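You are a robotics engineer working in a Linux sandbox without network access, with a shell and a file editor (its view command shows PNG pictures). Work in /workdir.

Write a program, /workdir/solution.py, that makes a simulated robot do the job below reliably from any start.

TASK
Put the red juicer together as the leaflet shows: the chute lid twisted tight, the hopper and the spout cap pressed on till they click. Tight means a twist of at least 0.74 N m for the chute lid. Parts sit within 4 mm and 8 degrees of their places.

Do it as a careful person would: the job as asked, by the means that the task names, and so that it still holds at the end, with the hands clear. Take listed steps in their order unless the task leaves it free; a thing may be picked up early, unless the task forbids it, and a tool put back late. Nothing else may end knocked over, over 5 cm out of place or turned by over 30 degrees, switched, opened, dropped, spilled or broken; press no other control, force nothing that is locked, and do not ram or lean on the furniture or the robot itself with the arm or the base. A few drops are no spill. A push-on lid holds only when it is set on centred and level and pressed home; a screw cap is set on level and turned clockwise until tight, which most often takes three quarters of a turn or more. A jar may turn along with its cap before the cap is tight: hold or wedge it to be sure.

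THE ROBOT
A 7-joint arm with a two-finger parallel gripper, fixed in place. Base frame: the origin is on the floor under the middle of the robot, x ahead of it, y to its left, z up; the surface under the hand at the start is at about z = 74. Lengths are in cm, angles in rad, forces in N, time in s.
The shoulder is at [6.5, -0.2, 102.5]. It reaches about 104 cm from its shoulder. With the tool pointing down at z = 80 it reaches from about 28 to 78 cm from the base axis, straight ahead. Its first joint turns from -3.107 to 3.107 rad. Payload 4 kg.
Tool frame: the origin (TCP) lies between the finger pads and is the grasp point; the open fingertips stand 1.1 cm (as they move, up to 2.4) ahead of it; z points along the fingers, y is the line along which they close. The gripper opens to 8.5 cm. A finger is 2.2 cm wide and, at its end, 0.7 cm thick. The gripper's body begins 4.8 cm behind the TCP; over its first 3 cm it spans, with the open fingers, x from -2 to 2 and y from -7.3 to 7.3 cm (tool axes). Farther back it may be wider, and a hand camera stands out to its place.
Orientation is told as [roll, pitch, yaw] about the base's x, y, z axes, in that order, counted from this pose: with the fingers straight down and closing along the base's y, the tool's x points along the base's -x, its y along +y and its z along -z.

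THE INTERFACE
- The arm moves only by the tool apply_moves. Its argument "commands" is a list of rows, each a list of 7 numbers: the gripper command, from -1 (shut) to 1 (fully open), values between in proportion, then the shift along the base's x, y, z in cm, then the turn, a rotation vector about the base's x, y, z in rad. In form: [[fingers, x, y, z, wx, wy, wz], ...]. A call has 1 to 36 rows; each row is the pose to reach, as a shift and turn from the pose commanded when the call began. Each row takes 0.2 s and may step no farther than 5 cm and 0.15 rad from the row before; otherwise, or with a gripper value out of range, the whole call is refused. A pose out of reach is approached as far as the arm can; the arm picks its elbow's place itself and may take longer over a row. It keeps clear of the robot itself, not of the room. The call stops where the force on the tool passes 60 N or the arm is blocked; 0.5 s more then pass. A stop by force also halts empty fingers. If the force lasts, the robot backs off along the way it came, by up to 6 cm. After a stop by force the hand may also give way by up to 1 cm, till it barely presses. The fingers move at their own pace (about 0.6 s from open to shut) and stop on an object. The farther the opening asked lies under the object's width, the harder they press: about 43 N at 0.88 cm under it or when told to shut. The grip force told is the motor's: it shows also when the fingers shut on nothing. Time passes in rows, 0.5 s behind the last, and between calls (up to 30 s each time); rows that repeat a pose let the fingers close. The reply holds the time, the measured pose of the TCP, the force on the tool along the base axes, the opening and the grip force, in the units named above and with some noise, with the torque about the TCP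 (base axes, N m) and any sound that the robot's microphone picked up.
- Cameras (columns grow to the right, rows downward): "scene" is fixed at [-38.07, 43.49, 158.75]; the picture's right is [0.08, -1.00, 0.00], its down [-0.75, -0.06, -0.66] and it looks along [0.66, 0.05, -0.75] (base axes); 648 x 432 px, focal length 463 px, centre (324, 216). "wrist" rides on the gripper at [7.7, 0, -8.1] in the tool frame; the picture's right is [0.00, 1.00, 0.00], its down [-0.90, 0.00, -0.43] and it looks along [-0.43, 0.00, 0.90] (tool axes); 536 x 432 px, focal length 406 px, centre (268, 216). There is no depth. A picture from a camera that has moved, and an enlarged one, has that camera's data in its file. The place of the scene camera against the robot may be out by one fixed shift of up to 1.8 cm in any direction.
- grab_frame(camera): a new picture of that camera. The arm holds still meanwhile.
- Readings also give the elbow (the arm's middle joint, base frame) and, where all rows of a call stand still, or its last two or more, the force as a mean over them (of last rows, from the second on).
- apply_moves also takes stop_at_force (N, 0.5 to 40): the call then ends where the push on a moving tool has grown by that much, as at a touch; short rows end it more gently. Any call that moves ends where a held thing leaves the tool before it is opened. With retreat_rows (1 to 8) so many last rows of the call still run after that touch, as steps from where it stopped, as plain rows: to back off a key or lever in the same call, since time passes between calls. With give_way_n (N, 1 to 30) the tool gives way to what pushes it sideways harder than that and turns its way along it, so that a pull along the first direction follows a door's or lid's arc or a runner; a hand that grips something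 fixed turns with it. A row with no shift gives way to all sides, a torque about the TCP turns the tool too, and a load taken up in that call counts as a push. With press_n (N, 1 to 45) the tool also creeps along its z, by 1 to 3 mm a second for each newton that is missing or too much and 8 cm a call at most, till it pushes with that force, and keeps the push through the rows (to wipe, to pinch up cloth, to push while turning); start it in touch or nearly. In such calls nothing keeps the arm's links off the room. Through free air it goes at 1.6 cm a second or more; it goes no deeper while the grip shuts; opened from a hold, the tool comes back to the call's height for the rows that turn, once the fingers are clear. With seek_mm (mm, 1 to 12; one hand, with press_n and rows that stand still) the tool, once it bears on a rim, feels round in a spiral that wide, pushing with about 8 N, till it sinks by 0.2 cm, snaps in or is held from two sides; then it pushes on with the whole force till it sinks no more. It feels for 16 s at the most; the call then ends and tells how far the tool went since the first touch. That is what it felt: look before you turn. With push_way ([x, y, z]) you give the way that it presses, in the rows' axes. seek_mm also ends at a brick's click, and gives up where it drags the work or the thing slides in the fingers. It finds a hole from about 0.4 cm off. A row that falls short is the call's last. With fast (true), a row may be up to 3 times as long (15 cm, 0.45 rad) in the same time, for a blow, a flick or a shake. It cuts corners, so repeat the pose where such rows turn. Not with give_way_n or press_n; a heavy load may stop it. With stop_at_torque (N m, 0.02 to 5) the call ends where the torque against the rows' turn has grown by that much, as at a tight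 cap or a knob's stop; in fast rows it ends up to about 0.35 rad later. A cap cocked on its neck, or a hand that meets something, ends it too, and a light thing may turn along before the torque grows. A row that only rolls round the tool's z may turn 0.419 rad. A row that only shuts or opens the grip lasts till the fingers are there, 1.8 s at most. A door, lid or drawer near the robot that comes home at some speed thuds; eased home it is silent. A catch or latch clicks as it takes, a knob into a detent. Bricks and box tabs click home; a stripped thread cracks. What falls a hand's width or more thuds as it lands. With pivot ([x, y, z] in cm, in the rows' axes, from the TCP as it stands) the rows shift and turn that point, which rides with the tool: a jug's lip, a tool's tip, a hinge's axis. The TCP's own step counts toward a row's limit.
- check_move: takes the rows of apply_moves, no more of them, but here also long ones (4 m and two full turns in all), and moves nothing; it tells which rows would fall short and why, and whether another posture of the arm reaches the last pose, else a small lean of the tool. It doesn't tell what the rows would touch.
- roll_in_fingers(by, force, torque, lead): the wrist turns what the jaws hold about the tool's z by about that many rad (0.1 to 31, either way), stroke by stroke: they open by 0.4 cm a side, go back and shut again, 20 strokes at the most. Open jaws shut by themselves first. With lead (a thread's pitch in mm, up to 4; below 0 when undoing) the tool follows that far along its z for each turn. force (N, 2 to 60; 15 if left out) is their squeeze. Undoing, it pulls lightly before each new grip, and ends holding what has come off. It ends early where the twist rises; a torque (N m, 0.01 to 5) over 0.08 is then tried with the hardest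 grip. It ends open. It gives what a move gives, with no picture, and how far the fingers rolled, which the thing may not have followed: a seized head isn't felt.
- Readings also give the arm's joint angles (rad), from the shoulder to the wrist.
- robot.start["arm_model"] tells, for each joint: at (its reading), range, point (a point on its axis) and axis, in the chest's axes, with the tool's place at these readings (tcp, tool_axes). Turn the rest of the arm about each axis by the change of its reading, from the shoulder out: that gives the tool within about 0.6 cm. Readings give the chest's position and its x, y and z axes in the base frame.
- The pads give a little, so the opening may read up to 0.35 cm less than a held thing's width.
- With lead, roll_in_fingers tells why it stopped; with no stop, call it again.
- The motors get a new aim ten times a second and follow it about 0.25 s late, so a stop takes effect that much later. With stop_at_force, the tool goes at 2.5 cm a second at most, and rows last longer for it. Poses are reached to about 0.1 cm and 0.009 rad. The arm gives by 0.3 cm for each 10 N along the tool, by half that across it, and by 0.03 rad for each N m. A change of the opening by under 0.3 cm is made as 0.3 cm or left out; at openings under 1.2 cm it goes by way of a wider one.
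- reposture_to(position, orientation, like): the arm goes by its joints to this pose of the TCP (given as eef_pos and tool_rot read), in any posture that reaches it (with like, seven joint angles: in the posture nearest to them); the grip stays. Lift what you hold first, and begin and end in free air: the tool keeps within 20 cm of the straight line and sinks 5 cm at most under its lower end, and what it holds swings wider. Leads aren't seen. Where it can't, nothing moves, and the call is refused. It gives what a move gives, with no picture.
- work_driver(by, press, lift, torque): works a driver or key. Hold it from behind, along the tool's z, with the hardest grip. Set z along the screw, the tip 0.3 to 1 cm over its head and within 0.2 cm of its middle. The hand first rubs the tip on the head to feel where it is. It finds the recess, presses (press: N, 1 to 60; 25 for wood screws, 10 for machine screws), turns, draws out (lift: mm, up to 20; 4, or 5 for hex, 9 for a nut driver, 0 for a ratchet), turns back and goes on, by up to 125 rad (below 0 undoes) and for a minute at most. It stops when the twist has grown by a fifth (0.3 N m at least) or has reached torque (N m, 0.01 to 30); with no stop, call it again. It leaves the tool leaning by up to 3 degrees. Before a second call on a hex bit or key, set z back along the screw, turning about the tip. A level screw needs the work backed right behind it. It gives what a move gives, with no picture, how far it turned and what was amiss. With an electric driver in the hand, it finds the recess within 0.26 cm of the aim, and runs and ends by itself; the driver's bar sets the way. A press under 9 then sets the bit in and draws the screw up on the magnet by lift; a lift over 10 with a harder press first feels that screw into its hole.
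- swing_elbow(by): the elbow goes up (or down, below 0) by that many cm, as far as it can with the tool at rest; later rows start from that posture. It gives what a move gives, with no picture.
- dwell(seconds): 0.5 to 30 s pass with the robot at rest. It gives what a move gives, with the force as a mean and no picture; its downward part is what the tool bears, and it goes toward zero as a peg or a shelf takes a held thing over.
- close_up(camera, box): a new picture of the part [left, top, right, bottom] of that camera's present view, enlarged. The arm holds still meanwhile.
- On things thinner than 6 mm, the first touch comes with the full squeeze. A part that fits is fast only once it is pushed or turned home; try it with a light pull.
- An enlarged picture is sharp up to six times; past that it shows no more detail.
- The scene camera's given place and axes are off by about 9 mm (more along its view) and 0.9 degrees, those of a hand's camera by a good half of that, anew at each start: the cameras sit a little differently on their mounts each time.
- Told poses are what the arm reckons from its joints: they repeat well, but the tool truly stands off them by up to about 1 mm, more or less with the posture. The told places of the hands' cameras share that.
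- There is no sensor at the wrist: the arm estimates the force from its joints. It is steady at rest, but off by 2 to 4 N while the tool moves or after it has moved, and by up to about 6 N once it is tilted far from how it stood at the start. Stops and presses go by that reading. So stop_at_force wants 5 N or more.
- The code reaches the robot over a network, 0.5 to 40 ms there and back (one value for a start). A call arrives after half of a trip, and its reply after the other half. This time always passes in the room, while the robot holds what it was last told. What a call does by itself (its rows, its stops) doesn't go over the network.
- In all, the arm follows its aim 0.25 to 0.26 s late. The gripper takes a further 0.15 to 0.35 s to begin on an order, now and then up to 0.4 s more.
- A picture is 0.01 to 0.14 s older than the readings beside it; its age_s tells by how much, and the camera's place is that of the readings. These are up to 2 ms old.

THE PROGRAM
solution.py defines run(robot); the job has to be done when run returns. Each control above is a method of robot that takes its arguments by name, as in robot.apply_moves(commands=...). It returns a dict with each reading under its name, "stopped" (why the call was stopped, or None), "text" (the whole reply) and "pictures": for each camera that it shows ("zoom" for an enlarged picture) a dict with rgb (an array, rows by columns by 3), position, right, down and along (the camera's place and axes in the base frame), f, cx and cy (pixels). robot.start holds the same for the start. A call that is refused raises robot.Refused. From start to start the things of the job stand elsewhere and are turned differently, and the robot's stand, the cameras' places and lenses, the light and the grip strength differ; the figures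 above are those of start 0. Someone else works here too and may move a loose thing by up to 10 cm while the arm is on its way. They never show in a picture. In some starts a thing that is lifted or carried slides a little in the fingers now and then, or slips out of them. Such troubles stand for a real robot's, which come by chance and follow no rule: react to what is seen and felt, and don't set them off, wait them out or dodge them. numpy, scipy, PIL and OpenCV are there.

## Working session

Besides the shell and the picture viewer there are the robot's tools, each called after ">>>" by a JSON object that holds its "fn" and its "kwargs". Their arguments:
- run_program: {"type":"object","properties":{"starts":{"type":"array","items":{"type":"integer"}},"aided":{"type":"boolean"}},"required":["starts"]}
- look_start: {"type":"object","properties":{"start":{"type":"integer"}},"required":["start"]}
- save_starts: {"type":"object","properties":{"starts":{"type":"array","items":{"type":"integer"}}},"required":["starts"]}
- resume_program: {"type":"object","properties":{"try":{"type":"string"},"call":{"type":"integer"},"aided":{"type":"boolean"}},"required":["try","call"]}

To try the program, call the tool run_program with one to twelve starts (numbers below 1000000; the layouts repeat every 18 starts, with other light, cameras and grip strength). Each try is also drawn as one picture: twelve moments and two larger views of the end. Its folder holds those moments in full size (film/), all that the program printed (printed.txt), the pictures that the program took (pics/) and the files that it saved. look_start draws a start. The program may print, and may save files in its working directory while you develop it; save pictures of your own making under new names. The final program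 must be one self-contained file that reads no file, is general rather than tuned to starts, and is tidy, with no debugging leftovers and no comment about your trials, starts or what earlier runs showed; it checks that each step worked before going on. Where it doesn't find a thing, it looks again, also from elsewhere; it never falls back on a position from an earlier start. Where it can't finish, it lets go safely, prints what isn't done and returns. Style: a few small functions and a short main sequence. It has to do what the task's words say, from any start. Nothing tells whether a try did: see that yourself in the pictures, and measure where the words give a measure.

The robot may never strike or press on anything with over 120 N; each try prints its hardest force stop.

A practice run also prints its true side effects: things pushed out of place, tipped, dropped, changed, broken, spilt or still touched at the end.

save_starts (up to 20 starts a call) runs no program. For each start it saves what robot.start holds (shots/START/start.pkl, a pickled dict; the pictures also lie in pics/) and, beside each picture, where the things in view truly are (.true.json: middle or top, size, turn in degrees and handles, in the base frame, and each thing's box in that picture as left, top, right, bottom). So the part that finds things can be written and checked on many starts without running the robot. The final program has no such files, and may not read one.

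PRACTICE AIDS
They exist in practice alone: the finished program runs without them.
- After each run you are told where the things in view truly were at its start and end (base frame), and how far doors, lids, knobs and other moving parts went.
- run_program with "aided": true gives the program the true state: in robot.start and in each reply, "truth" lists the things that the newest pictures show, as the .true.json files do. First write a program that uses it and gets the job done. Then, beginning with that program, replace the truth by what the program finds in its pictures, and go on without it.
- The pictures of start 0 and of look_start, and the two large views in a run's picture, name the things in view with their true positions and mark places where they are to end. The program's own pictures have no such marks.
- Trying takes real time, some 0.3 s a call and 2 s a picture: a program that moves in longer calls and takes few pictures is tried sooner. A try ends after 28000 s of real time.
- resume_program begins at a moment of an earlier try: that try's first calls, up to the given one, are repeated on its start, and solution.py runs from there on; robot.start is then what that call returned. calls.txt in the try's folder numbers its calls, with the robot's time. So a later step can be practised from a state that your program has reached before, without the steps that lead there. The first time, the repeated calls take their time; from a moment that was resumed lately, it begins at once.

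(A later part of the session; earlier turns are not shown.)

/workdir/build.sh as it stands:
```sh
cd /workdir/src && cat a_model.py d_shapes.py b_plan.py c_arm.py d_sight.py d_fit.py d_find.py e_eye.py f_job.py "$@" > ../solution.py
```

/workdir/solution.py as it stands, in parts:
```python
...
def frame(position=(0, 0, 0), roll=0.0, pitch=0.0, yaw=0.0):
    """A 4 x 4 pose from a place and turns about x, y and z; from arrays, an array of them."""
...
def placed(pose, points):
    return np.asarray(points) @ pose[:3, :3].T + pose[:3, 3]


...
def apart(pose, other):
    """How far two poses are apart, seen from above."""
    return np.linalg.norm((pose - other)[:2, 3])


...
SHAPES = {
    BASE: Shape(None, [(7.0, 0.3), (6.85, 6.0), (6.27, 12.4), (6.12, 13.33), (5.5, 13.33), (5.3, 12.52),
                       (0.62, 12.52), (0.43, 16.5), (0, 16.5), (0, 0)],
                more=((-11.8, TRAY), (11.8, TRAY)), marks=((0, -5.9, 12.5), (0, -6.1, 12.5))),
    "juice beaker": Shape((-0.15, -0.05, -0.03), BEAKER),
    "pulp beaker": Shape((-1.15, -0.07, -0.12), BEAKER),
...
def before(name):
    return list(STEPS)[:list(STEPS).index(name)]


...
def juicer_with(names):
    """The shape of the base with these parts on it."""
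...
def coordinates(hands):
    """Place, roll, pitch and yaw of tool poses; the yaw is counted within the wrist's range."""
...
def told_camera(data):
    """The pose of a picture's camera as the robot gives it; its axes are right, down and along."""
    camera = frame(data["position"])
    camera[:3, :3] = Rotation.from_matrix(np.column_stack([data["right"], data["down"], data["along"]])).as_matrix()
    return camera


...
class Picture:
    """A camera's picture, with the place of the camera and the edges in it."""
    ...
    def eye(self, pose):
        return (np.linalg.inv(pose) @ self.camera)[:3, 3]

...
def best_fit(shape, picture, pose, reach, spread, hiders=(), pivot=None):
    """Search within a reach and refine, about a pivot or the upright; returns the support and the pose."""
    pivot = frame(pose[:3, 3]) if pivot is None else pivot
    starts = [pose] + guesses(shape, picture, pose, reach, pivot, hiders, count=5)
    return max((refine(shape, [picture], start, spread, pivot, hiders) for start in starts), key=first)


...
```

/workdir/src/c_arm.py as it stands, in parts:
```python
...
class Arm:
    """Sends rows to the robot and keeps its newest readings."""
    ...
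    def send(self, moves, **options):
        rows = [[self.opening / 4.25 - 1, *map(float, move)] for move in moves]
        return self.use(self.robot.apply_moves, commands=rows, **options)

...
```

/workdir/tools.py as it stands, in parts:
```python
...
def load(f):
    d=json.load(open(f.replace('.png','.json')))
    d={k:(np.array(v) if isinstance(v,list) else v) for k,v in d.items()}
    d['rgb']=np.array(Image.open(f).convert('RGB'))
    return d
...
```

View /workdir/v.png

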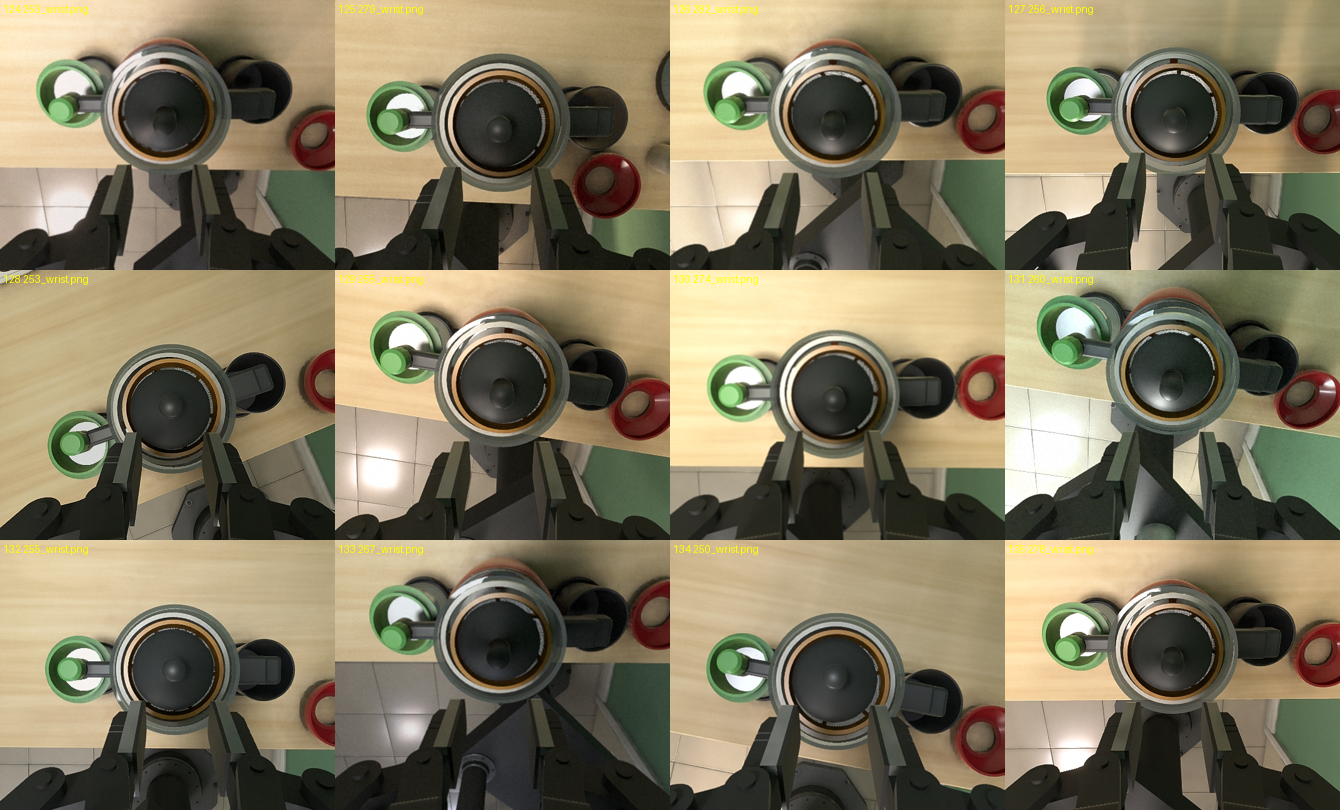

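View /workdir/v2.png

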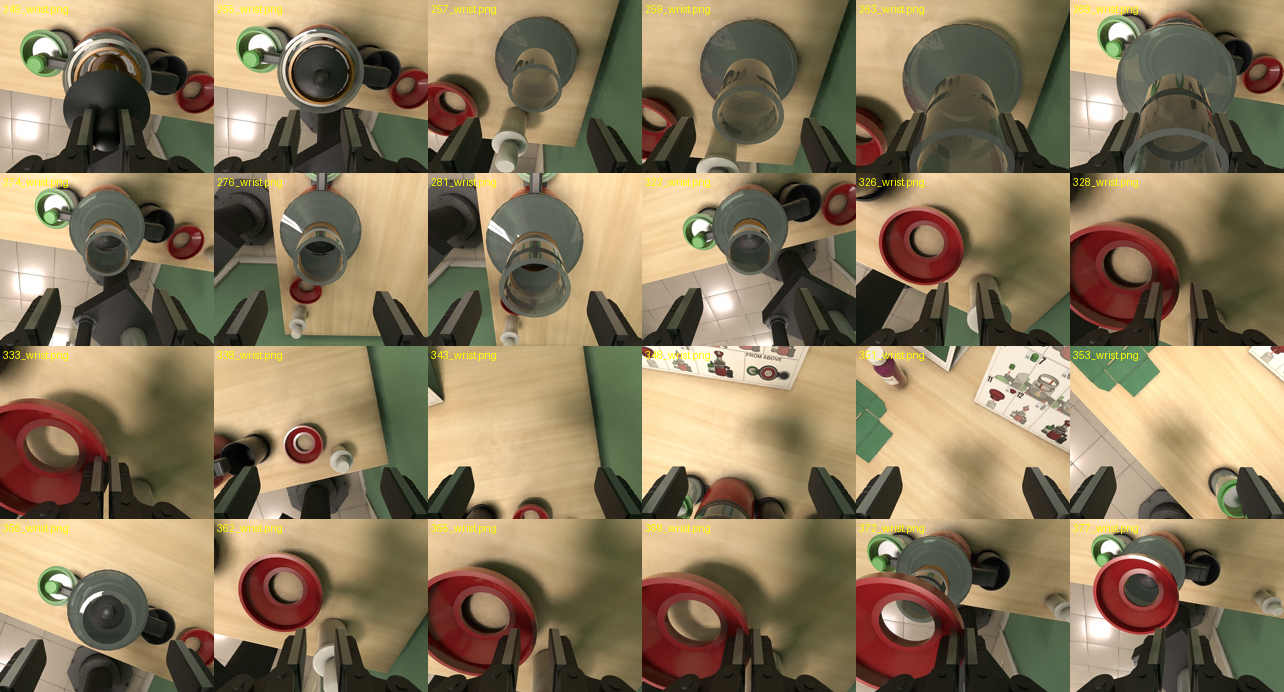

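```bash
cd /workdir && export OMP_NUM_THREADS=1 OPENBLAS_NUM_THREADS=1 && python - <<'EOF'
import numpy as np
from tools import load
from solution import *
base = frame((22.9,37.7,74.0), yaw=np.radians(-45))
for n in ('267','315','332'):
    p = Picture(load(f'runs/044_start133/pics/{n}_wrist.png'), np.eye(4))
    names = [k for k in before('chute lid' if n=='267' else 'feed hopper') if k!='pulp beaker']
    J = juicer_with(names)
    s, b = best_fit(J, p, base, (1.2,1.2,0.8,0,0,0), (0.3,0.3,0.3,0.01,0.01,0.02))
    seat = b @ frame((11.8,0,0.6))
    s2, q = best_fit(SHAPES['pulp beaker'], p, seat, (0.6,0.6,0,0,0,0), (0.3,0.3,0.05,0,0,0), [(J,b)])
    print(n, round(s,2), round(s2,2), 'pulp beaker off by mm', round(10*apart(q,seat),1))
EOF
cmp solution.py old/solution_044.py
```

```text
267 0.39 0.45 pulp beaker off by mm 3.2
315 0.42 0.49 pulp beaker off by mm 0.5
332 0.24 0.44 pulp beaker off by mm 0.6
```

>>> {"fn": "run_program", "kwargs": {"starts": [136,137,138,139,140,141,142,143,144,145,146,147]}}

```text
start 136: the program ran to its end; ended at 518 s after 318 calls; force stops 0; side effects: none; picture: runs/045_start136/film.png
truly, at the start (base frame, cm): motor base middle [40.1, 32.7, 82.2], turned -45.0 degrees; juice beaker middle [42.9, 50.6, 78.8], turned -48.0 degrees; pulp beaker middle [52.0, 39.3, 78.8], turned 50.0 degrees; froth sieve middle [78.1, 22.9, 75.5], turned -13.0 degrees; shaft seal middle [66.5, -1.1, 74.7], turned -52.0 degrees; juicing bowl middle [22.1, 68.8, 77.6], turned -136.0 degrees; wiper cage middle [19.2, 45.0, 76.5], turned -43.0 degrees; cone strainer middle [32.7, 58.0, 76.8], turned -43.0 degrees; screw auger middle [66.3, 41.8, 78.4], turned 128.0 degrees; food pusher middle [59.6, 3.6, 79.6], turned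 -121.0 degrees; spout cap middle [25.7, 33.0, 75.0], turned -87.0 degrees; chute lid middle [70.2, 9.7, 79.6], turned 39.0 degrees; feed hopper middle [54.5, 14.9, 76.2], turned 44.0 degrees
truly, at the end (base frame, cm): motor base middle [40.1, 32.7, 82.2], turned -45.0 degrees; juice beaker middle [31.8, 41.1, 79.4], turned -43.0 degrees; pulp beaker middle [48.4, 24.4, 79.4], turned 19.0 degrees; froth sieve middle [31.7, 41.2, 84.1], turned -18.0 degrees; juicing bowl middle [40.0, 32.7, 90.1], turned -44.0 degrees; food pusher middle [40.1, 32.8, 102.7], turned -118.0 degrees; spout cap middle [32.6, 40.1, 90.6], turned -55.0 degrees; chute lid middle [40.1, 32.8, 98.1], turned -46.0 degrees; feed hopper middle [40.1, 32.8, 104.7], turned 36.0 degrees
truly, parts that move: green tray right inner wall turns from 90 (shut) to 0 (open) degrees: -0 at the start, -0 to -0 on the way, -0 at the end; green tray right back ear turns from 90 (shut) to 0 (open) degrees: 0 at the start, 0 to 0 on the way, 0 at the end; green tray right wall top turns from 90 (shut) to 0 (open) degrees: -0 at the start, -0 to -0 on the way, -0 at the end; green tray right outer wall turns from 90 (shut) to 0 (open) degrees: 0 at the start, 0 to 0 on the way, 0 at the end; green tray right front ear turns from 90 (shut) to 0 (open) degrees: -0 at the start, -0 to -0 on the way, -0 at the end
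The juicer is put together.

start 137: the program ran to its end; ended at 530 s after 325 calls; force stops 0; side effects: none; picture: runs/045_start137/film.png
truly, at the start (base frame, cm): motor base middle [33.0, 46.9, 82.2], turned -45.0 degrees; juice beaker middle [35.5, 68.2, 78.8], turned 136.0 degrees; pulp beaker middle [45.0, 58.4, 78.8], turned 164.0 degrees; froth sieve middle [56.9, 45.7, 75.5], turned -123.0 degrees; shaft seal middle [53.3, 37.4, 74.7], turned 55.0 degrees; juicing bowl middle [12.2, 80.5, 77.6], turned 46.0 degrees; wiper cage middle [12.0, 60.3, 76.5], turned -39.0 degrees; cone strainer middle [21.7, 69.2, 76.8], turned -42.0 degrees; screw auger middle [78.7, 48.9, 78.4], turned 5.0 degrees; food pusher middle [61.4, 19.6, 79.6], turned -49.0 degrees; spout cap middle [20.8, 45.5, 75.0], turned 65.0 degrees; chute lid middle [69.2, 32.7, 79.6], turned -69.0 degrees; feed hopper middle [48.3, 24.4, 76.2], turned 47.0 degrees
truly, at the end (base frame, cm): motor base middle [33.0, 46.9, 82.2], turned -46.0 degrees; juice beaker middle [24.7, 55.4, 79.4], turned 84.0 degrees; pulp beaker middle [41.3, 38.5, 79.4], turned -152.0 degrees; froth sieve middle [24.8, 55.3, 84.1], turned -111.0 degrees; juicing bowl middle [32.9, 46.8, 90.1], turned -45.0 degrees; food pusher middle [33.2, 47.0, 102.7], turned -19.0 degrees; spout cap middle [25.7, 54.3, 90.6], turned 1.0 degrees; chute lid middle [33.1, 46.9, 98.1], turned -161.0 degrees; feed hopper middle [33.1, 46.9, 104.7], turned 36.0 degrees
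truly, parts that move: green tray right inner wall turns from 90 (shut) to 0 (open) degrees: -0 at the start, -0 to -0 on the way, -0 at the end; green tray right wall top turns from 90 (shut) to 0 (open) degrees: -0 at the start, -0 to -0 on the way, -0 at the end; green tray right outer wall turns from 90 (shut) to 0 (open) degrees: 0 at the start, 0 to 0 on the way, 0 at the end
The juicer is put together.

start 138: the program ran to its end; ended at 704 s after 444 calls; force stops 0; side effects: none; picture: runs/045_start138/film.png
truly, at the start (base frame, cm): motor base middle [31.1, 39.4, 82.2], turned -41.0 degrees; juice beaker middle [37.3, 60.9, 78.8], turned 140.0 degrees; pulp beaker middle [54.8, 28.8, 78.8], turned 136.0 degrees; froth sieve middle [60.2, 51.5, 75.5], turned 64.0 degrees; shaft seal middle [58.9, 9.7, 74.7], turned -58.0 degrees; juicing bowl middle [9.8, 72.0, 77.6], turned 45.0 degrees; wiper cage middle [16.5, 59.2, 76.5], turned 40.0 degrees; cone strainer middle [26.3, 67.8, 76.8], turned 51.0 degrees; screw auger middle [45.0, 49.6, 78.4], turned -68.0 degrees; food pusher middle [63.8, 19.6, 79.6], turned 83.0 degrees; spout cap middle [7.8, 54.0, 75.0], turned 144.0 degrees; chute lid middle [71.9, 32.2, 79.6], turned 149.0 degrees; feed hopper middle [45.5, 18.5, 76.2], turned 47.0 degrees
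truly, at the end (base frame, cm): motor base middle [31.1, 39.4, 82.2], turned -42.0 degrees; juice beaker middle [22.5, 47.3, 79.4], turned 138.0 degrees; pulp beaker middle [39.9, 31.7, 79.4], turned 127.0 degrees; froth sieve middle [22.4, 47.4, 84.1], turned 13.0 degrees; juicing bowl middle [31.0, 39.3, 90.1], turned -41.0 degrees; food pusher middle [31.1, 39.5, 102.7], turned 80.0 degrees; spout cap middle [23.3, 46.3, 90.6], turned 85.0 degrees; chute lid middle [31.2, 39.5, 98.1], turned 56.0 degrees; feed hopper middle [31.2, 39.5, 104.7], turned 43.0 degrees
truly, parts that move: green tray right inner wall turns from 90 (shut) to 0 (open) degrees: -0 at the start, -0 to -0 on the way, -0 at the end; green tray right wall top turns from 90 (shut) to 0 (open) degrees: -0 at the start, -0 to -0 on the way, -0 at the end; green tray right front ear turns from 90 (shut) to 0 (open) degrees: -0 at the start, -0 to -0 on the way, -0 at the end; green tray right outer wall turns from 90 (shut) to 0 (open) degrees: 0 at the start, 0 to 0 on the way, 0 at the end
Trying again: the juice beaker does not go into its seat.
Trying again: the juice beaker is not where it should be.
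The juicer is put together.

start 139: the program ran to its end; ended at 511 s after 318 calls; force stops 0; side effects: none; picture: runs/045_start139/film.png
truly, at the start (base frame, cm): motor base middle [48.3, 14.4, 82.2], turned -89.0 degrees; juice beaker middle [62.8, 24.8, 78.8], turned 127.0 degrees; pulp beaker middle [62.5, 3.6, 78.8], turned -96.0 degrees; froth sieve middle [79.9, -10.1, 75.5], turned 79.0 degrees; shaft seal middle [66.7, -12.4, 74.7], turned -58.0 degrees; juicing bowl middle [54.0, 52.1, 77.6], turned 0.0 degrees; wiper cage middle [46.3, 38.5, 76.5], turned -94.0 degrees; cone strainer middle [74.1, 39.8, 76.8], turned -56.0 degrees; screw auger middle [77.2, 1.8, 78.4], turned 137.0 degrees; food pusher middle [57.0, -10.6, 79.6], turned 83.0 degrees; spout cap middle [58.5, 16.3, 75.0], turned 93.0 degrees; chute lid middle [56.8, -23.1, 79.6], turned 173.0 degrees; feed hopper middle [46.0, -8.8, 76.2], turned -1.0 degrees
truly, at the end (base frame, cm): motor base middle [48.3, 14.4, 82.2], turned -89.0 degrees; juice beaker middle [48.2, 26.3, 79.4], turned 128.0 degrees; pulp beaker middle [48.5, 2.6, 79.4], turned -91.0 degrees; froth sieve middle [48.2, 26.4, 84.1], turned 33.0 degrees; juicing bowl middle [48.1, 14.3, 90.1], turned -89.0 degrees; food pusher middle [48.4, 14.3, 102.7], turned 89.0 degrees; spout cap middle [48.1, 24.7, 90.6], turned 136.0 degrees; chute lid middle [48.4, 14.3, 98.1], turned 86.0 degrees; feed hopper middle [48.4, 14.3, 104.7], turned -6.0 degrees
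truly, parts that move: green tray right inner wall turns from 90 (shut) to 0 (open) degrees: -0 at the start, -0 to -0 on the way, -0 at the end; green tray right wall top turns from 90 (shut) to 0 (open) degrees: -0 at the start, -0 to -0 on the way, -0 at the end; green tray right front ear turns from 90 (shut) to 0 (open) degrees: -0 at the start, -0 to -0 on the way, -0 at the end
The juicer is put together.

start 140: the program ran to its end; ended at 510 s after 311 calls; force stops 0; side effects: none; picture: runs/045_start140/film.png
truly, at the start (base frame, cm): motor base middle [45.8, 20.4, 82.2], turned -92.0 degrees; juice beaker middle [63.9, 21.7, 78.8], turned 89.0 degrees; pulp beaker middle [56.8, -3.6, 78.8], turned -156.0 degrees; froth sieve middle [82.2, 2.8, 75.5], turned -166.0 degrees; shaft seal middle [74.6, -6.0, 74.7], turned 121.0 degrees; juicing bowl middle [47.3, 60.2, 77.6], turned 9.0 degrees; wiper cage middle [41.0, 44.3, 76.5], turned -88.0 degrees; cone strainer middle [61.6, 43.5, 76.8], turned -110.0 degrees; screw auger middle [67.7, 9.1, 78.4], turned 83.0 degrees; food pusher middle [42.6, -16.8, 79.6], turned -87.0 degrees; spout cap middle [34.8, 21.4, 75.0], turned -16.0 degrees; chute lid middle [54.8, -18.5, 79.6], turned 11.0 degrees; feed hopper middle [39.9, -2.7, 76.2], turned -3.0 degrees
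truly, at the end (base frame, cm): motor base middle [45.8, 20.4, 82.2], turned -92.0 degrees; juice beaker middle [46.3, 32.1, 79.4], turned 91.0 degrees; pulp beaker middle [45.4, 8.6, 79.4], turned -152.0 degrees; froth sieve middle [46.2, 32.1, 84.1], turned -128.0 degrees; juicing bowl middle [45.6, 20.5, 90.1], turned -91.0 degrees; food pusher middle [45.8, 20.6, 102.7], turned -82.0 degrees; spout cap middle [46.0, 30.9, 90.6], turned -64.0 degrees; chute lid middle [45.8, 20.5, 98.1], turned -74.0 degrees; feed hopper middle [45.8, 20.5, 104.7], turned 1.0 degrees
truly, parts that move: green tray right inner wall turns from 90 (shut) to 0 (open) degrees: -0 at the start, -0 to -0 on the way, -0 at the end; green tray right wall top turns from 90 (shut) to 0 (open) degrees: -0 at the start, -0 to -0 on the way, -0 at the end; green tray right outer wall turns from 90 (shut) to 0 (open) degrees: 0 at the start, 0 to 0 on the way, 0 at the end; green tray right back ear turns from 90 (shut) to 0 (open) degrees: 0 at the start, 0 to 0 on the way, 0 at the end
The juicer is put together.

start 141: the program ran to its end; ended at 552 s after 328 calls; force stops 0; side effects: none; picture: runs/045_start141/film.png
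truly, at the start (base frame, cm): motor base middle [23.9, 38.3, 82.2], turned -45.0 degrees; juice beaker middle [38.8, 54.5, 78.8], turned 87.0 degrees; pulp beaker middle [42.5, 39.0, 78.8], turned -33.0 degrees; froth sieve middle [55.4, 50.5, 75.5], turned -63.0 degrees; shaft seal middle [53.7, 7.1, 74.7], turned -61.0 degrees; juicing bowl middle [1.5, 68.7, 77.6], turned 48.0 degrees; wiper cage middle [7.3, 54.8, 76.5], turned -48.0 degrees; cone strainer middle [18.4, 66.1, 76.8], turned -34.0 degrees; screw auger middle [65.3, 40.4, 78.4], turned 100.0 degrees; food pusher middle [50.2, 29.2, 79.6], turned -107.0 degrees; spout cap middle [25.2, 58.6, 75.0], turned 76.0 degrees; chute lid middle [57.3, 18.0, 79.6], turned 48.0 degrees; feed hopper middle [39.4, 19.4, 76.2], turned 52.0 degrees
truly, at the end (base frame, cm): motor base middle [23.9, 38.3, 82.2], turned -45.0 degrees; juice beaker middle [15.5, 46.5, 79.4], turned 95.0 degrees; pulp beaker middle [32.0, 29.9, 79.4], turned -38.0 degrees; froth sieve middle [15.4, 46.6, 84.1], turned -38.0 degrees; juicing bowl middle [23.8, 38.2, 90.1], turned -45.0 degrees; food pusher middle [24.0, 38.4, 102.7], turned -114.0 degrees; spout cap middle [16.5, 45.6, 90.6], turned 75.0 degrees; chute lid middle [23.9, 38.4, 98.1], turned -38.0 degrees; feed hopper middle [23.9, 38.4, 104.7], turned 47.0 degrees
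truly, parts that move: green tray right inner wall turns from 90 (shut) to 0 (open) degrees: -0 at the start, -0 to -0 on the way, -0 at the end; green tray right wall top turns from 90 (shut) to 0 (open) degrees: -0 at the start, -0 to -0 on the way, -0 at the end; green tray right front ear turns from 90 (shut) to 0 (open) degrees: -0 at the start, -0 to -0 on the way, -0 at the end; green tray right outer wall turns from 90 (shut) to 0 (open) degrees: 0 at the start, 0 to 0 on the way, 0 at the end
The juicer is put together.

start 142: the program ran to its end; ended at 508 s after 318 calls; force stops 0; side effects: none; picture: runs/045_start142/film.png
truly, at the start (base frame, cm): motor base middle [28.1, 47.8, 82.2], turned -44.0 degrees; juice beaker middle [27.3, 78.2, 78.8], turned 129.0 degrees; pulp beaker middle [50.3, 52.8, 78.8], turned 69.0 degrees; froth sieve middle [31.0, 65.7, 75.5], turned 114.0 degrees; shaft seal middle [71.3, 45.8, 74.7], turned -112.0 degrees; juicing bowl middle [5.1, 79.7, 77.6], turned 42.0 degrees; wiper cage middle [6.6, 61.1, 76.5], turned -43.0 degrees; cone strainer middle [16.1, 68.8, 76.8], turned -36.0 degrees; screw auger middle [59.3, 41.8, 78.4], turned -147.0 degrees; food pusher middle [48.7, 14.2, 79.6], turned 98.0 degrees; spout cap middle [18.5, 39.5, 75.0], turned -178.0 degrees; chute lid middle [57.9, 24.8, 79.6], turned 43.0 degrees; feed hopper middle [40.0, 24.0, 76.2], turned 133.0 degrees
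truly, at the end (base frame, cm): motor base middle [28.1, 47.8, 82.2], turned -44.0 degrees; juice beaker middle [19.6, 56.0, 79.4], turned 43.0 degrees; pulp beaker middle [36.6, 39.5, 79.4], turned 80.0 degrees; froth sieve middle [19.6, 56.1, 84.1], turned 115.0 degrees; juicing bowl middle [28.0, 47.7, 90.1], turned -43.0 degrees; food pusher middle [28.1, 47.9, 102.7], turned 103.0 degrees; spout cap middle [20.5, 55.0, 90.6], turned 144.0 degrees; chute lid middle [28.1, 47.9, 98.1], turned -51.0 degrees; feed hopper middle [28.1, 47.9, 104.7], turned 133.0 degrees
truly, parts that move: green tray right inner wall turns from 90 (shut) to 0 (open) degrees: -0 at the start, -0 to -0 on the way, -0 at the end; green tray right wall top turns from 90 (shut) to 0 (open) degrees: -0 at the start, -0 to -0 on the way, -0 at the end; green tray right outer wall turns from 90 (shut) to 0 (open) degrees: 0 at the start, 0 to 0 on the way, 0 at the end; green tray right back ear turns from 90 (shut) to 0 (open) degrees: 0 at the start, 0 to 0 on the way, 0 at the end
The juicer is put together.

start 143: the program ran to its end; ended at 516 s after 309 calls; force stops 0; side effects: none; picture: runs/045_start143/film.png
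truly, at the start (base frame, cm): motor base middle [33.0, 32.7, 82.2], turned -45.0 degrees; juice beaker middle [36.5, 52.0, 78.8], turned 179.0 degrees; pulp beaker middle [53.2, 31.5, 78.8], turned 43.0 degrees; froth sieve middle [63.6, 49.3, 75.5], turned -77.0 degrees; shaft seal middle [56.8, -2.6, 74.7], turned -101.0 degrees; juicing bowl middle [6.9, 63.0, 77.6], turned 56.0 degrees; wiper cage middle [17.1, 49.5, 76.5], turned -44.0 degrees; cone strainer middle [45.5, 44.5, 76.8], turned 44.0 degrees; screw auger middle [76.5, 28.6, 78.4], turned -75.0 degrees; food pusher middle [53.6, 6.4, 79.6], turned -52.0 degrees; spout cap middle [32.3, 17.2, 75.0], turned -15.0 degrees; chute lid middle [65.6, 12.5, 79.6], turned 48.0 degrees; feed hopper middle [43.6, 10.5, 76.2], turned -140.0 degrees
truly, at the end (base frame, cm): motor base middle [33.0, 32.7, 82.2], turned -45.0 degrees; juice beaker middle [24.8, 41.0, 79.4], turned -175.0 degrees; pulp beaker middle [41.3, 24.4, 79.4], turned 42.0 degrees; froth sieve middle [24.8, 41.1, 84.1], turned -104.0 degrees; juicing bowl middle [32.9, 32.6, 90.1], turned -44.0 degrees; food pusher middle [33.2, 32.8, 102.7], turned -49.0 degrees; spout cap middle [25.6, 40.1, 90.6], turned -51.0 degrees; chute lid middle [33.1, 32.8, 98.1], turned -47.0 degrees; feed hopper middle [33.1, 32.8, 104.7], turned -142.0 degrees
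truly, parts that move: green tray right inner wall turns from 90 (shut) to 0 (open) degrees: -0 at the start, -0 to -0 on the way, -0 at the end; green tray right wall top turns from 90 (shut) to 0 (open) degrees: -0 at the start, -0 to -0 on the way, -0 at the end; green tray right outer wall turns from 90 (shut) to 0 (open) degrees: 0 at the start, 0 to 0 on the way, 0 at the end
The juicer is put together.

start 144: the program ran to its end; ended at 574 s after 367 calls; force stops 0; side effects: none; picture: runs/045_start144/film.png
truly, at the start (base frame, cm): motor base middle [26.0, 39.8, 82.2], turned -45.0 degrees; juice beaker middle [33.7, 56.2, 78.8], turned 15.0 degrees; pulp beaker middle [41.1, 43.9, 78.8], turned 143.0 degrees; froth sieve middle [66.6, 34.0, 75.5], turned 1.0 degrees; shaft seal middle [51.3, 39.3, 74.7], turned 144.0 degrees; juicing bowl middle [-1.1, 67.0, 77.6], turned 46.0 degrees; wiper cage middle [6.6, 54.3, 76.5], turned -40.0 degrees; cone strainer middle [19.6, 67.2, 76.8], turned -54.0 degrees; screw auger middle [52.7, 50.5, 78.4], turned 134.0 degrees; food pusher middle [45.8, 10.6, 79.6], turned -17.0 degrees; spout cap middle [12.7, 38.8, 75.0], turned -153.0 degrees; chute lid middle [59.2, 20.0, 79.6], turned -125.0 degrees; feed hopper middle [39.1, 19.0, 76.2], turned 48.0 degrees
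truly, at the end (base frame, cm): motor base middle [26.0, 39.8, 82.2], turned -45.0 degrees; juice beaker middle [17.6, 48.1, 79.4], turned 16.0 degrees; pulp beaker middle [34.3, 31.5, 79.4], turned 145.0 degrees; froth sieve middle [17.6, 48.1, 84.1], turned 16.0 degrees; juicing bowl middle [25.9, 39.7, 90.1], turned -44.0 degrees; food pusher middle [26.0, 39.9, 102.7], turned -14.0 degrees; spout cap middle [18.6, 47.1, 90.6], turned 148.0 degrees; chute lid middle [26.1, 39.9, 98.1], turned 138.0 degrees; feed hopper middle [26.1, 39.9, 104.7], turned 49.0 degrees
truly, parts that move: green tray right inner wall turns from 90 (shut) to 0 (open) degrees: -0 at the start, -0 to -0 on the way, -0 at the end; green tray right wall top turns from 90 (shut) to 0 (open) degrees: -0 at the start, -0 to -0 on the way, -0 at the end; green tray right outer wall turns from 90 (shut) to 0 (open) degrees: 0 at the start, 0 to 0 on the way, 0 at the end; green tray right front ear turns from 90 (shut) to 0 (open) degrees: -0 at the start, -0 to -0 on the way, -0 at the end
The juicer is put together.

start 145: the program ran to its end; ended at 616 s after 384 calls; force stops 0; side effects: none; picture: runs/045_start145/film.png
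truly, at the start (base frame, cm): motor base middle [26.4, 46.9, 82.2], turned -46.0 degrees; juice beaker middle [29.3, 65.8, 78.8], turned 81.0 degrees; pulp beaker middle [43.7, 59.2, 78.8], turned 58.0 degrees; froth sieve middle [48.9, 37.0, 75.5], turned -53.0 degrees; shaft seal middle [48.5, 10.8, 74.7], turned -133.0 degrees; juicing bowl middle [0.0, 75.2, 77.6], turned 46.0 degrees; wiper cage middle [4.0, 58.1, 76.5], turned 38.0 degrees; cone strainer middle [16.4, 71.8, 76.8], turned -16.0 degrees; screw auger middle [59.4, 45.7, 78.4], turned 117.0 degrees; food pusher middle [44.8, 16.0, 79.6], turned -129.0 degrees; spout cap middle [8.5, 50.0, 75.0], turned 54.0 degrees; chute lid middle [55.1, 23.5, 79.6], turned 43.0 degrees; feed hopper middle [40.4, 27.5, 76.2], turned 42.0 degrees
truly, at the end (base frame, cm): motor base middle [26.3, 46.8, 82.2], turned -47.0 degrees; juice beaker middle [18.2, 55.4, 79.4], turned 19.0 degrees; pulp beaker middle [34.5, 38.3, 79.4], turned 65.0 degrees; froth sieve middle [18.2, 55.5, 84.1], turned -45.0 degrees; juicing bowl middle [26.1, 46.6, 90.1], turned -46.0 degrees; food pusher middle [26.2, 46.8, 102.7], turned -126.0 degrees; spout cap middle [19.0, 54.3, 90.6], turned 97.0 degrees; chute lid middle [26.2, 46.8, 98.1], turned -44.0 degrees; feed hopper middle [26.2, 46.8, 104.7], turned 35.0 degrees
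truly, parts that move: green tray right inner wall turns from 90 (shut) to 0 (open) degrees: -0 at the start, -0 to -0 on the way, -0 at the end; green tray right wall top turns from 90 (shut) to 0 (open) degrees: -0 at the start, -0 to -0 on the way, -0 at the end; green tray right outer wall turns from 90 (shut) to 0 (open) degrees: 0 at the start, 0 to 0 on the way, 0 at the end; green tray right front ear turns from 90 (shut) to 0 (open) degrees: -0 at the start, -0 to -0 on the way, -0 at the end
Trying again: the pulp beaker does not go into its seat.
The juicer is put together.

start 146: the program ran to its end; ended at 517 s after 328 calls; force stops 0; side effects: none; picture: runs/045_start146/film.png
truly, at the start (base frame, cm): motor base middle [35.0, 42.4, 82.2], turned -47.0 degrees; juice beaker middle [40.5, 69.2, 78.8], turned -110.0 degrees; pulp beaker middle [53.2, 53.9, 78.8], turned 137.0 degrees; froth sieve middle [58.6, 37.9, 75.5], turned -47.0 degrees; shaft seal middle [54.8, 30.3, 74.7], turned 23.0 degrees; juicing bowl middle [6.0, 69.3, 77.6], turned -118.0 degrees; wiper cage middle [15.8, 56.4, 76.5], turned -44.0 degrees; cone strainer middle [26.0, 67.1, 76.8], turned 43.0 degrees; screw auger middle [80.7, 35.3, 78.4], turned 35.0 degrees; food pusher middle [58.3, 11.7, 79.6], turned 128.0 degrees; spout cap middle [43.5, 55.0, 75.0], turned -72.0 degrees; chute lid middle [72.2, 47.7, 79.6], turned 81.0 degrees; feed hopper middle [49.9, 20.3, 76.2], turned 44.0 degrees
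truly, at the end (base frame, cm): motor base middle [35.0, 42.4, 82.2], turned -47.0 degrees; juice beaker middle [27.1, 51.1, 79.4], turned -169.0 degrees; pulp beaker middle [43.1, 33.7, 79.4], turned 164.0 degrees; froth sieve middle [27.2, 51.1, 84.1], turned -49.0 degrees; juicing bowl middle [34.9, 42.2, 90.1], turned -47.0 degrees; food pusher middle [35.0, 42.4, 102.7], turned 129.0 degrees; spout cap middle [28.0, 49.9, 90.6], turned -44.0 degrees; chute lid middle [35.1, 42.3, 98.1], turned -14.0 degrees; feed hopper middle [35.1, 42.3, 104.7], turned 43.0 degrees
truly, parts that move: green tray right inner wall turns from 90 (shut) to 0 (open) degrees: -0 at the start, -0 to -0 on the way, -0 at the end; green tray right wall top turns from 90 (shut) to 0 (open) degrees: -0 at the start, -0 to -0 on the way, -0 at the end; green tray right outer wall turns from 90 (shut) to 0 (open) degrees: 0 at the start, 0 to 0 on the way, 0 at the end; green tray right front ear turns from 90 (shut) to 0 (open) degrees: -0 at the start, -0 to -0 on the way, -0 at the end
The juicer is put together.

start 147: the program ran to its end; ended at 583 s after 348 calls; force stops 0; side effects: none; picture: runs/045_start147/film.png
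truly, at the start (base frame, cm): motor base middle [26.0, 46.9, 82.2], turned -45.0 degrees; juice beaker middle [29.1, 68.6, 78.8], turned -54.0 degrees; pulp beaker middle [46.1, 48.8, 78.8], turned 178.0 degrees; froth sieve middle [36.3, 57.4, 75.5], turned 78.0 degrees; shaft seal middle [48.9, 10.3, 74.7], turned -76.0 degrees; juicing bowl middle [1.3, 76.2, 77.6], turned 45.0 degrees; wiper cage middle [6.2, 61.0, 76.5], turned -45.0 degrees; cone strainer middle [14.8, 70.6, 76.8], turned -32.0 degrees; screw auger middle [60.7, 40.8, 78.4], turned 139.0 degrees; food pusher middle [45.4, 17.8, 79.6], turned -6.0 degrees; spout cap middle [11.9, 46.7, 75.0], turned -30.0 degrees; chute lid middle [55.7, 24.4, 79.6], turned 47.0 degrees; feed hopper middle [39.2, 27.6, 76.2], turned 49.0 degrees
truly, at the end (base frame, cm): motor base middle [26.0, 46.9, 82.2], turned -45.0 degrees; juice beaker middle [17.5, 55.4, 79.4], turned -121.0 degrees; pulp beaker middle [34.4, 38.6, 79.4], turned 177.0 degrees; froth sieve middle [17.5, 55.4, 84.1], turned 78.0 degrees; juicing bowl middle [25.9, 46.8, 90.1], turned -44.0 degrees; food pusher middle [26.0, 47.0, 102.7], turned -1.0 degrees; spout cap middle [18.6, 54.2, 90.6], turned -84.0 degrees; chute lid middle [26.0, 47.0, 98.1], turned -38.0 degrees; feed hopper middle [26.0, 47.0, 104.7], turned 46.0 degrees
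truly, parts that move: green tray right inner wall turns from 90 (shut) to 0 (open) degrees: -0 at the start, -0 to -0 on the way, -0 at the end; green tray right wall top turns from 90 (shut) to 0 (open) degrees: -0 at the start, -0 to -0 on the way, -0 at the end; green tray right outer wall turns from 90 (shut) to 0 (open) degrees: 0 at the start, 0 to 0 on the way, 0 at the end
Trying again: the froth sieve is not where it should be.
The juicer is put together.
```

```bash
cd /workdir && python - <<'EOF'
import glob, numpy as np, json
from PIL import Image, ImageDraw
for s,out,lo,hi in ((138,'v.png',16,46),(145,'v2.png',16,40)):
    fs = sorted(glob.glob(f'runs/045_start{s}/pics/*_wrist.png'))
    fs = [f for f in fs if int(f.split('/')[-1][:3])>45][:hi-lo]
    W,H=222,179
    im=Image.new('RGB',(W*6,H*((len(fs)+5)//6)))
    for i,f in enumerate(fs):
        p=Image.open(f).convert('RGB').resize((W,H)); ImageDraw.Draw(p).text((3,3),f.split('/')[-1],fill=(255,255,0)); im.paste(p,(i%6*W,i//6*H))
    im.save(out)
EOF
```

```text
(no output)
```

View /workdir/v.png

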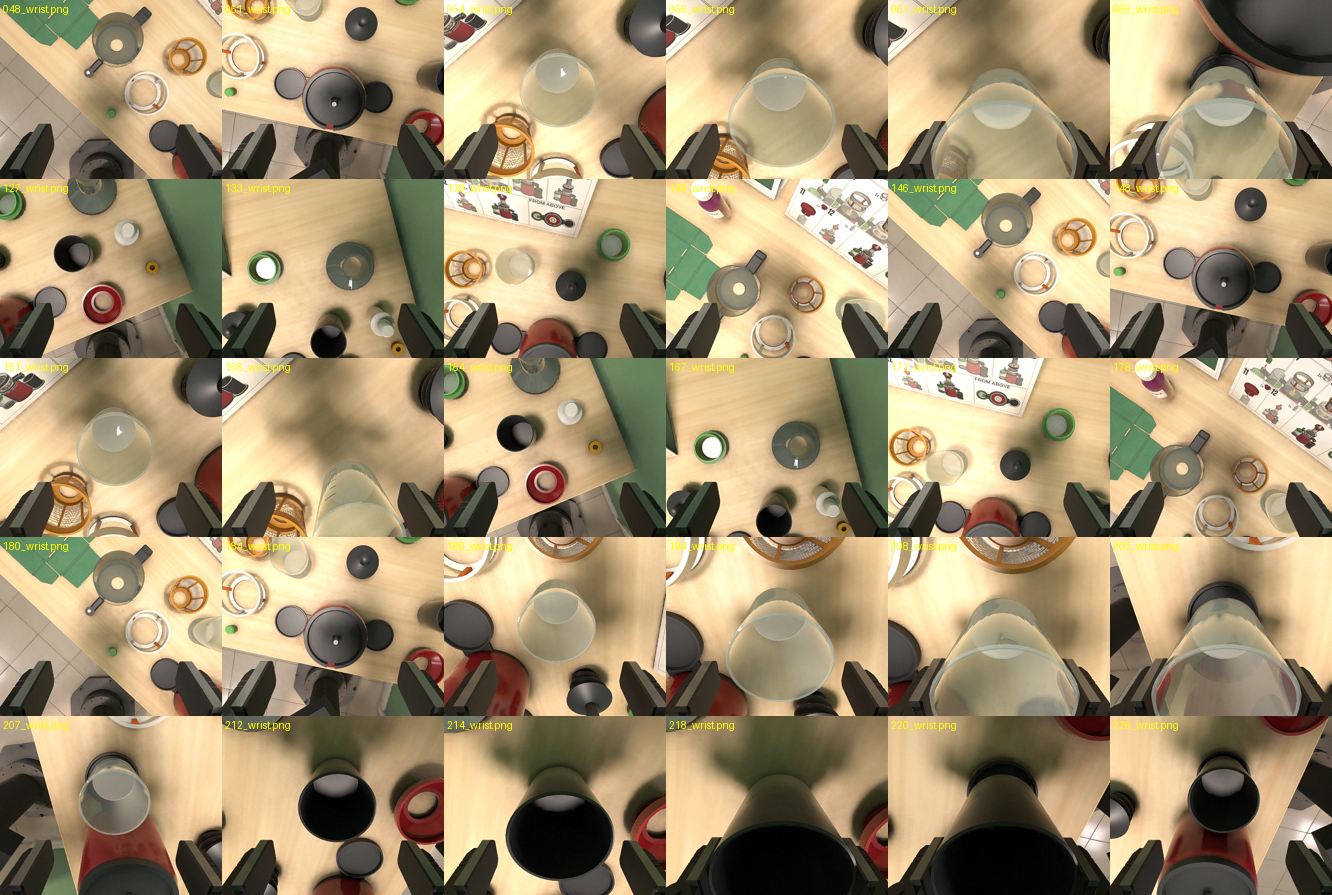

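View /workdir/v2.png

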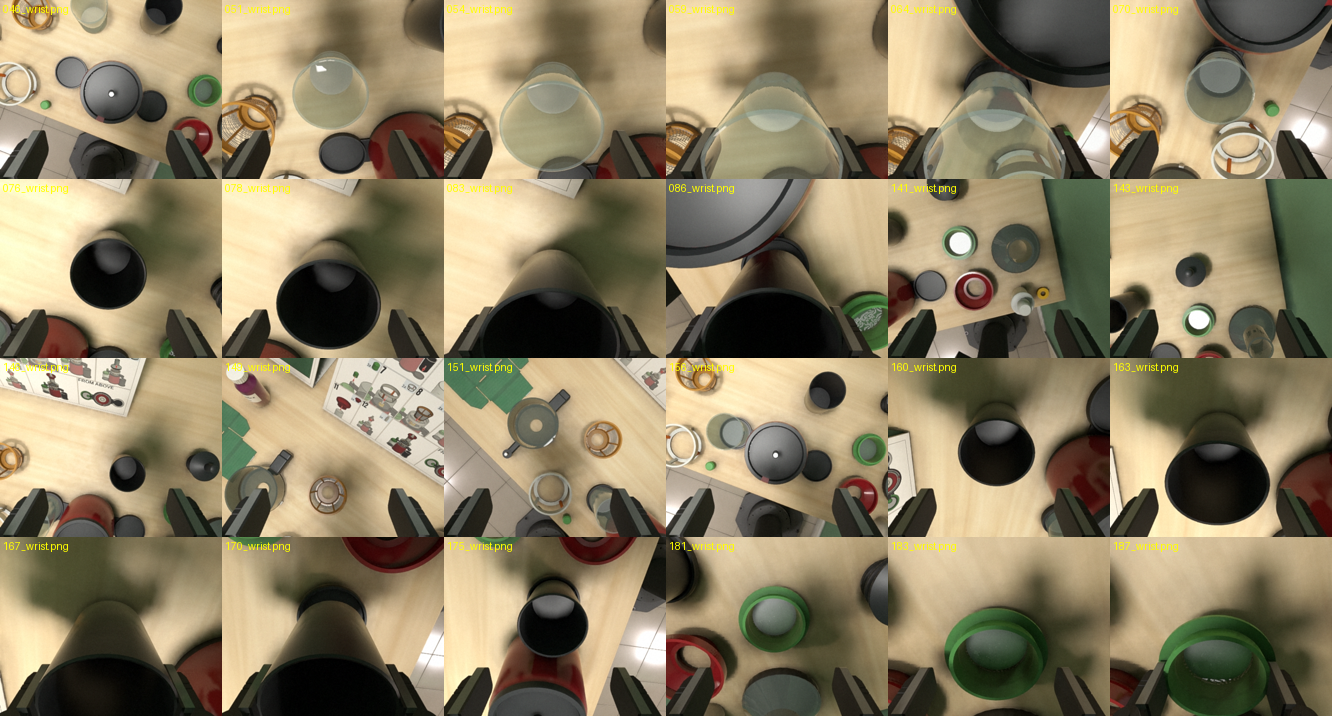

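```bash
cd /workdir && export OMP_NUM_THREADS=1 OPENBLAS_NUM_THREADS=1 && sed -n 66,90p runs/045_start145/calls.txt | tr '\n' ';'; echo; sed -n 50,66p runs/045_start138/calls.txt | tr '\n' ';'; echo; python - <<'EOF'
import numpy as np, glob, json
from tools import load
from solution import *
mount = frame((7.7,0,-8.1)); mount[:3,:3]=Rotation.from_matrix(np.column_stack([[0,1,0],[-.9,0,-.43],[-.43,0,.9]])).as_matrix()
for run,n,b in (('045_start145','086',(26.4,46.9,-46)),('045_start145','064',(26.4,46.9,-46)),('045_start138','066',(31.1,39.4,-41))):
    cam = told_camera(load(f'runs/{run}/pics/{n}_wrist.png')); hand = cam@np.linalg.inv(mount)
    print(run,n,hand[:3,3].round(1),coordinates(hand)[3:].round(2))
    print('  shaft tip in tool frame', placed(np.linalg.inv(hand),(b[0],b[1],74+16.5)).round(1))
EOF
```

```text
66 118.8 s grab_frame;67 121.1 s apply_moves;68 122.6 s apply_moves;69 123.7 s apply_moves;70 123.7 s grab_frame;71 127.7 s apply_moves;72 127.7 s grab_frame;73 131.1 s apply_moves;74 132.2 s apply_moves;75 133.8 s apply_moves;76 135.0 s apply_moves;77 135.7 s apply_moves;78 137.2 s apply_moves;79 138.1 s apply_moves;80 138.8 s apply_moves;81 140.4 s apply_moves;82 141.6 s apply_moves;83 142.3 s apply_moves;84 143.9 s apply_moves;85 145.1 s apply_moves;86 145.8 s apply_moves;87 146.5 s apply_moves;88 148.1 s apply_moves;89 149.0 s apply_moves;90 149.8 s apply_moves;
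50 97.8 s apply_moves;51 97.8 s grab_frame;52 101.8 s apply_moves;53 102.5 s apply_moves;54 102.5 s grab_frame;55 105.9 s apply_moves;56 107.0 s apply_moves;57 108.6 s apply_moves;58 109.5 s apply_moves;59 110.2 s apply_moves;60 111.0 s apply_moves;61 112.6 s apply_moves;62 113.5 s apply_moves;63 114.2 s apply_moves;64 114.9 s apply_moves;65 116.5 s apply_moves;66 117.7 s apply_moves;
045_start145 086 [34.4 38.5 86.1] [-0.    0.11 -1.15]
  shaft tip in tool frame [11.3 -3.9 -3.2]
045_start145 064 [18.1 55.4 86.1] [-0.01  0.1  -3.59]
  shaft tip in tool frame [11.5  4.  -3.2]Traceback (most recent call last):
  File "<stdin>", line 6, in <module>
  File "/workdir/tools.py", line 19, in load
    d=json.load(open(f.replace('.png','.json')))
                ~~~~^^^^^^^^^^^^^^^^^^^^^^^^^^^
FileNotFoundError: [Errno 2] No such file or directory: 'runs/045_start138/pics/066_wrist.json'
```

```bash
cd /workdir && cat > src/touch.py <<'EOF'


def run(robot):
    arm = Arm(robot)
    arm.opening = 0.0
    print(np.round(arm.hand[:3, 3], 2), robot.start["ft_force"], robot.start["torque"], robot.start["joint angles"])
    f0, t0 = arm.force, np.array(arm.reply["torque"])
    for i in range(16):
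        arm.send([[0, 0, -0.3, 0, 0, 0]] * 3)
        f, t = arm.force - f0, np.array(arm.reply["torque"]) - t0
        R = arm.hand[:3, :3]
        print(np.round(arm.hand[:3, 3], 2), "tool f", np.round(R.T @ f, 1), "tool t", np.round(R.T @ t, 2))
        if np.linalg.norm(f) > 10:
            break
    robot.close_up(camera="scene", box=[250, 90, 450, 240])
    robot.grab_frame(camera="wrist")
EOF
sh build.sh touch.py
```

```text
(no output)
```

>>> {"fn": "resume_program", "kwargs": {"try": "045_start145", "call": 72}}

```text
start 145: the program ran to its end; ended at 134 s after 8 calls; force stops 0; side effects: mini tub is still touched; picture: runs/046_start145/film.png
truly, at the start (base frame, cm): motor base middle [26.4, 46.9, 82.2], turned -46.0 degrees; juice beaker middle [29.3, 65.8, 78.8], turned 81.0 degrees; pulp beaker middle [43.7, 59.2, 78.8], turned 58.0 degrees; froth sieve middle [48.9, 37.0, 75.5], turned -53.0 degrees; shaft seal middle [48.5, 10.8, 74.7], turned -133.0 degrees; juicing bowl middle [0.0, 75.2, 77.6], turned 46.0 degrees; wiper cage middle [4.0, 58.1, 76.5], turned 38.0 degrees; cone strainer middle [16.4, 71.8, 76.8], turned -16.0 degrees; screw auger middle [59.4, 45.7, 78.4], turned 117.0 degrees; food pusher middle [44.8, 16.0, 79.6], turned -129.0 degrees; spout cap middle [8.5, 50.0, 75.0], turned 54.0 degrees; chute lid middle [55.1, 23.5, 79.6], turned 43.0 degrees; feed hopper middle [40.4, 27.5, 76.2], turned 42.0 degrees
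truly, at the end (base frame, cm): motor base middle [26.4, 46.9, 82.2], turned -46.0 degrees; juice beaker middle [18.2, 55.3, 79.4], turned 20.0 degrees; pulp beaker middle [34.5, 38.5, 79.4], turned 114.0 degrees; froth sieve middle [48.9, 37.0, 75.5], turned -53.0 degrees; shaft seal middle [48.5, 10.8, 74.7], turned -133.0 degrees; juicing bowl middle [0.0, 75.2, 77.6], turned 46.0 degrees; wiper cage middle [4.0, 58.1, 76.5], turned 38.0 degrees; cone strainer middle [16.4, 71.8, 76.8], turned -16.0 degrees; screw auger middle [59.4, 45.7, 78.4], turned 117.0 degrees; food pusher middle [44.8, 16.0, 79.6], turned -129.0 degrees; spout cap middle [8.5, 50.0, 75.0], turned 54.0 degrees; chute lid middle [55.1, 23.5, 79.6], turned 43.0 degrees; feed hopper middle [40.4, 27.5, 76.2], turned 42.0 degrees
truly, parts that move: green tray right inner wall turns from 90 (shut) to 0 (open) degrees: -0 at the start, -0 to -0 on the way, -0 at the end; green tray right wall top turns from 90 (shut) to 0 (open) degrees: -0 at the start, -0 to -0 on the way, -0 at the end; green tray right outer wall turns from 90 (shut) to 0 (open) degrees: 0 at the start, 0 to 0 on the way, 0 at the end
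[34.39 38.55 85.95] [0.1, -1.0, 1.3] [0.01, -0.02, 0.09] [0.738, 0.592, -0.199, 1.719, 0.023, 0.792, 1.072]
[34.38 38.59 85.65] tool f [-0.1  0.6 -0. ] tool t [ 0.07 -0.07 -0.01]
[34.41 38.59 85.35] tool f [0.4 1.1 0.6] tool t [ 0.2  -0.17  0.07]
[34.4  38.61 85.05] tool f [0.2 1.3 1. ] tool t [ 0.21 -0.02  0.11]
[34.39 38.6  84.81] tool f [ 0.6  0.7 -0.2] tool t [ 0.18 -0.1   0.12]
[34.39 38.6  84.81] tool f [ 0.6 -0.8 -5.4] tool t [ 0.17 -0.15  0.12]
[34.39 38.62 84.79] tool f [  0.3  -2.  -10.9] tool t [ 0.21 -0.2   0.13]
```

```bash
cd /workdir && cp old/solution_044.py solution.py && ls runs/046_start145/pics | tail -5; ls runs/045_start138/pics | sed -n 30,44p | tr '\n' ' '; python - <<'EOF'
import glob
from PIL import Image, ImageDraw
fs=['runs/045_start145/pics/083_wrist.png','runs/045_start145/pics/086_wrist.png',sorted(glob.glob('runs/046_start145/pics/*_wrist.png'))[-1]]
fs+=[f for f in sorted(glob.glob('runs/045_start138/pics/*_wrist.png')) if 59<int(f.split('/')[-1][:3])<70]+['runs/045_start145/pics/167_wrist.png']
W,H=440,355
im=Image.new('RGB',(W*3,H*2))
for i,f in enumerate(fs):
    p=Image.open(f).convert('RGB').point(lambda v:255*(v/255)**0.6).resize((W,H)); ImageDraw.Draw(p).text((3,3),f,fill=(255,0,0)); im.paste(p,(i%3*W,i//3*H))
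im.save('v.png')
EOF
```

```text
087_wrist.png
095_zoom.json
095_zoom.png
096_wrist.json
096_wrist.png
051_wrist.png 054_wrist.json 054_wrist.png 056_wrist.json 056_wrist.png 061_wrist.json 061_wrist.png 065_wrist.json 065_wrist.png 127_wrist.json 127_wrist.png 133_wrist.json 133_wrist.png 138_wrist.json 138_wrist.png 
```

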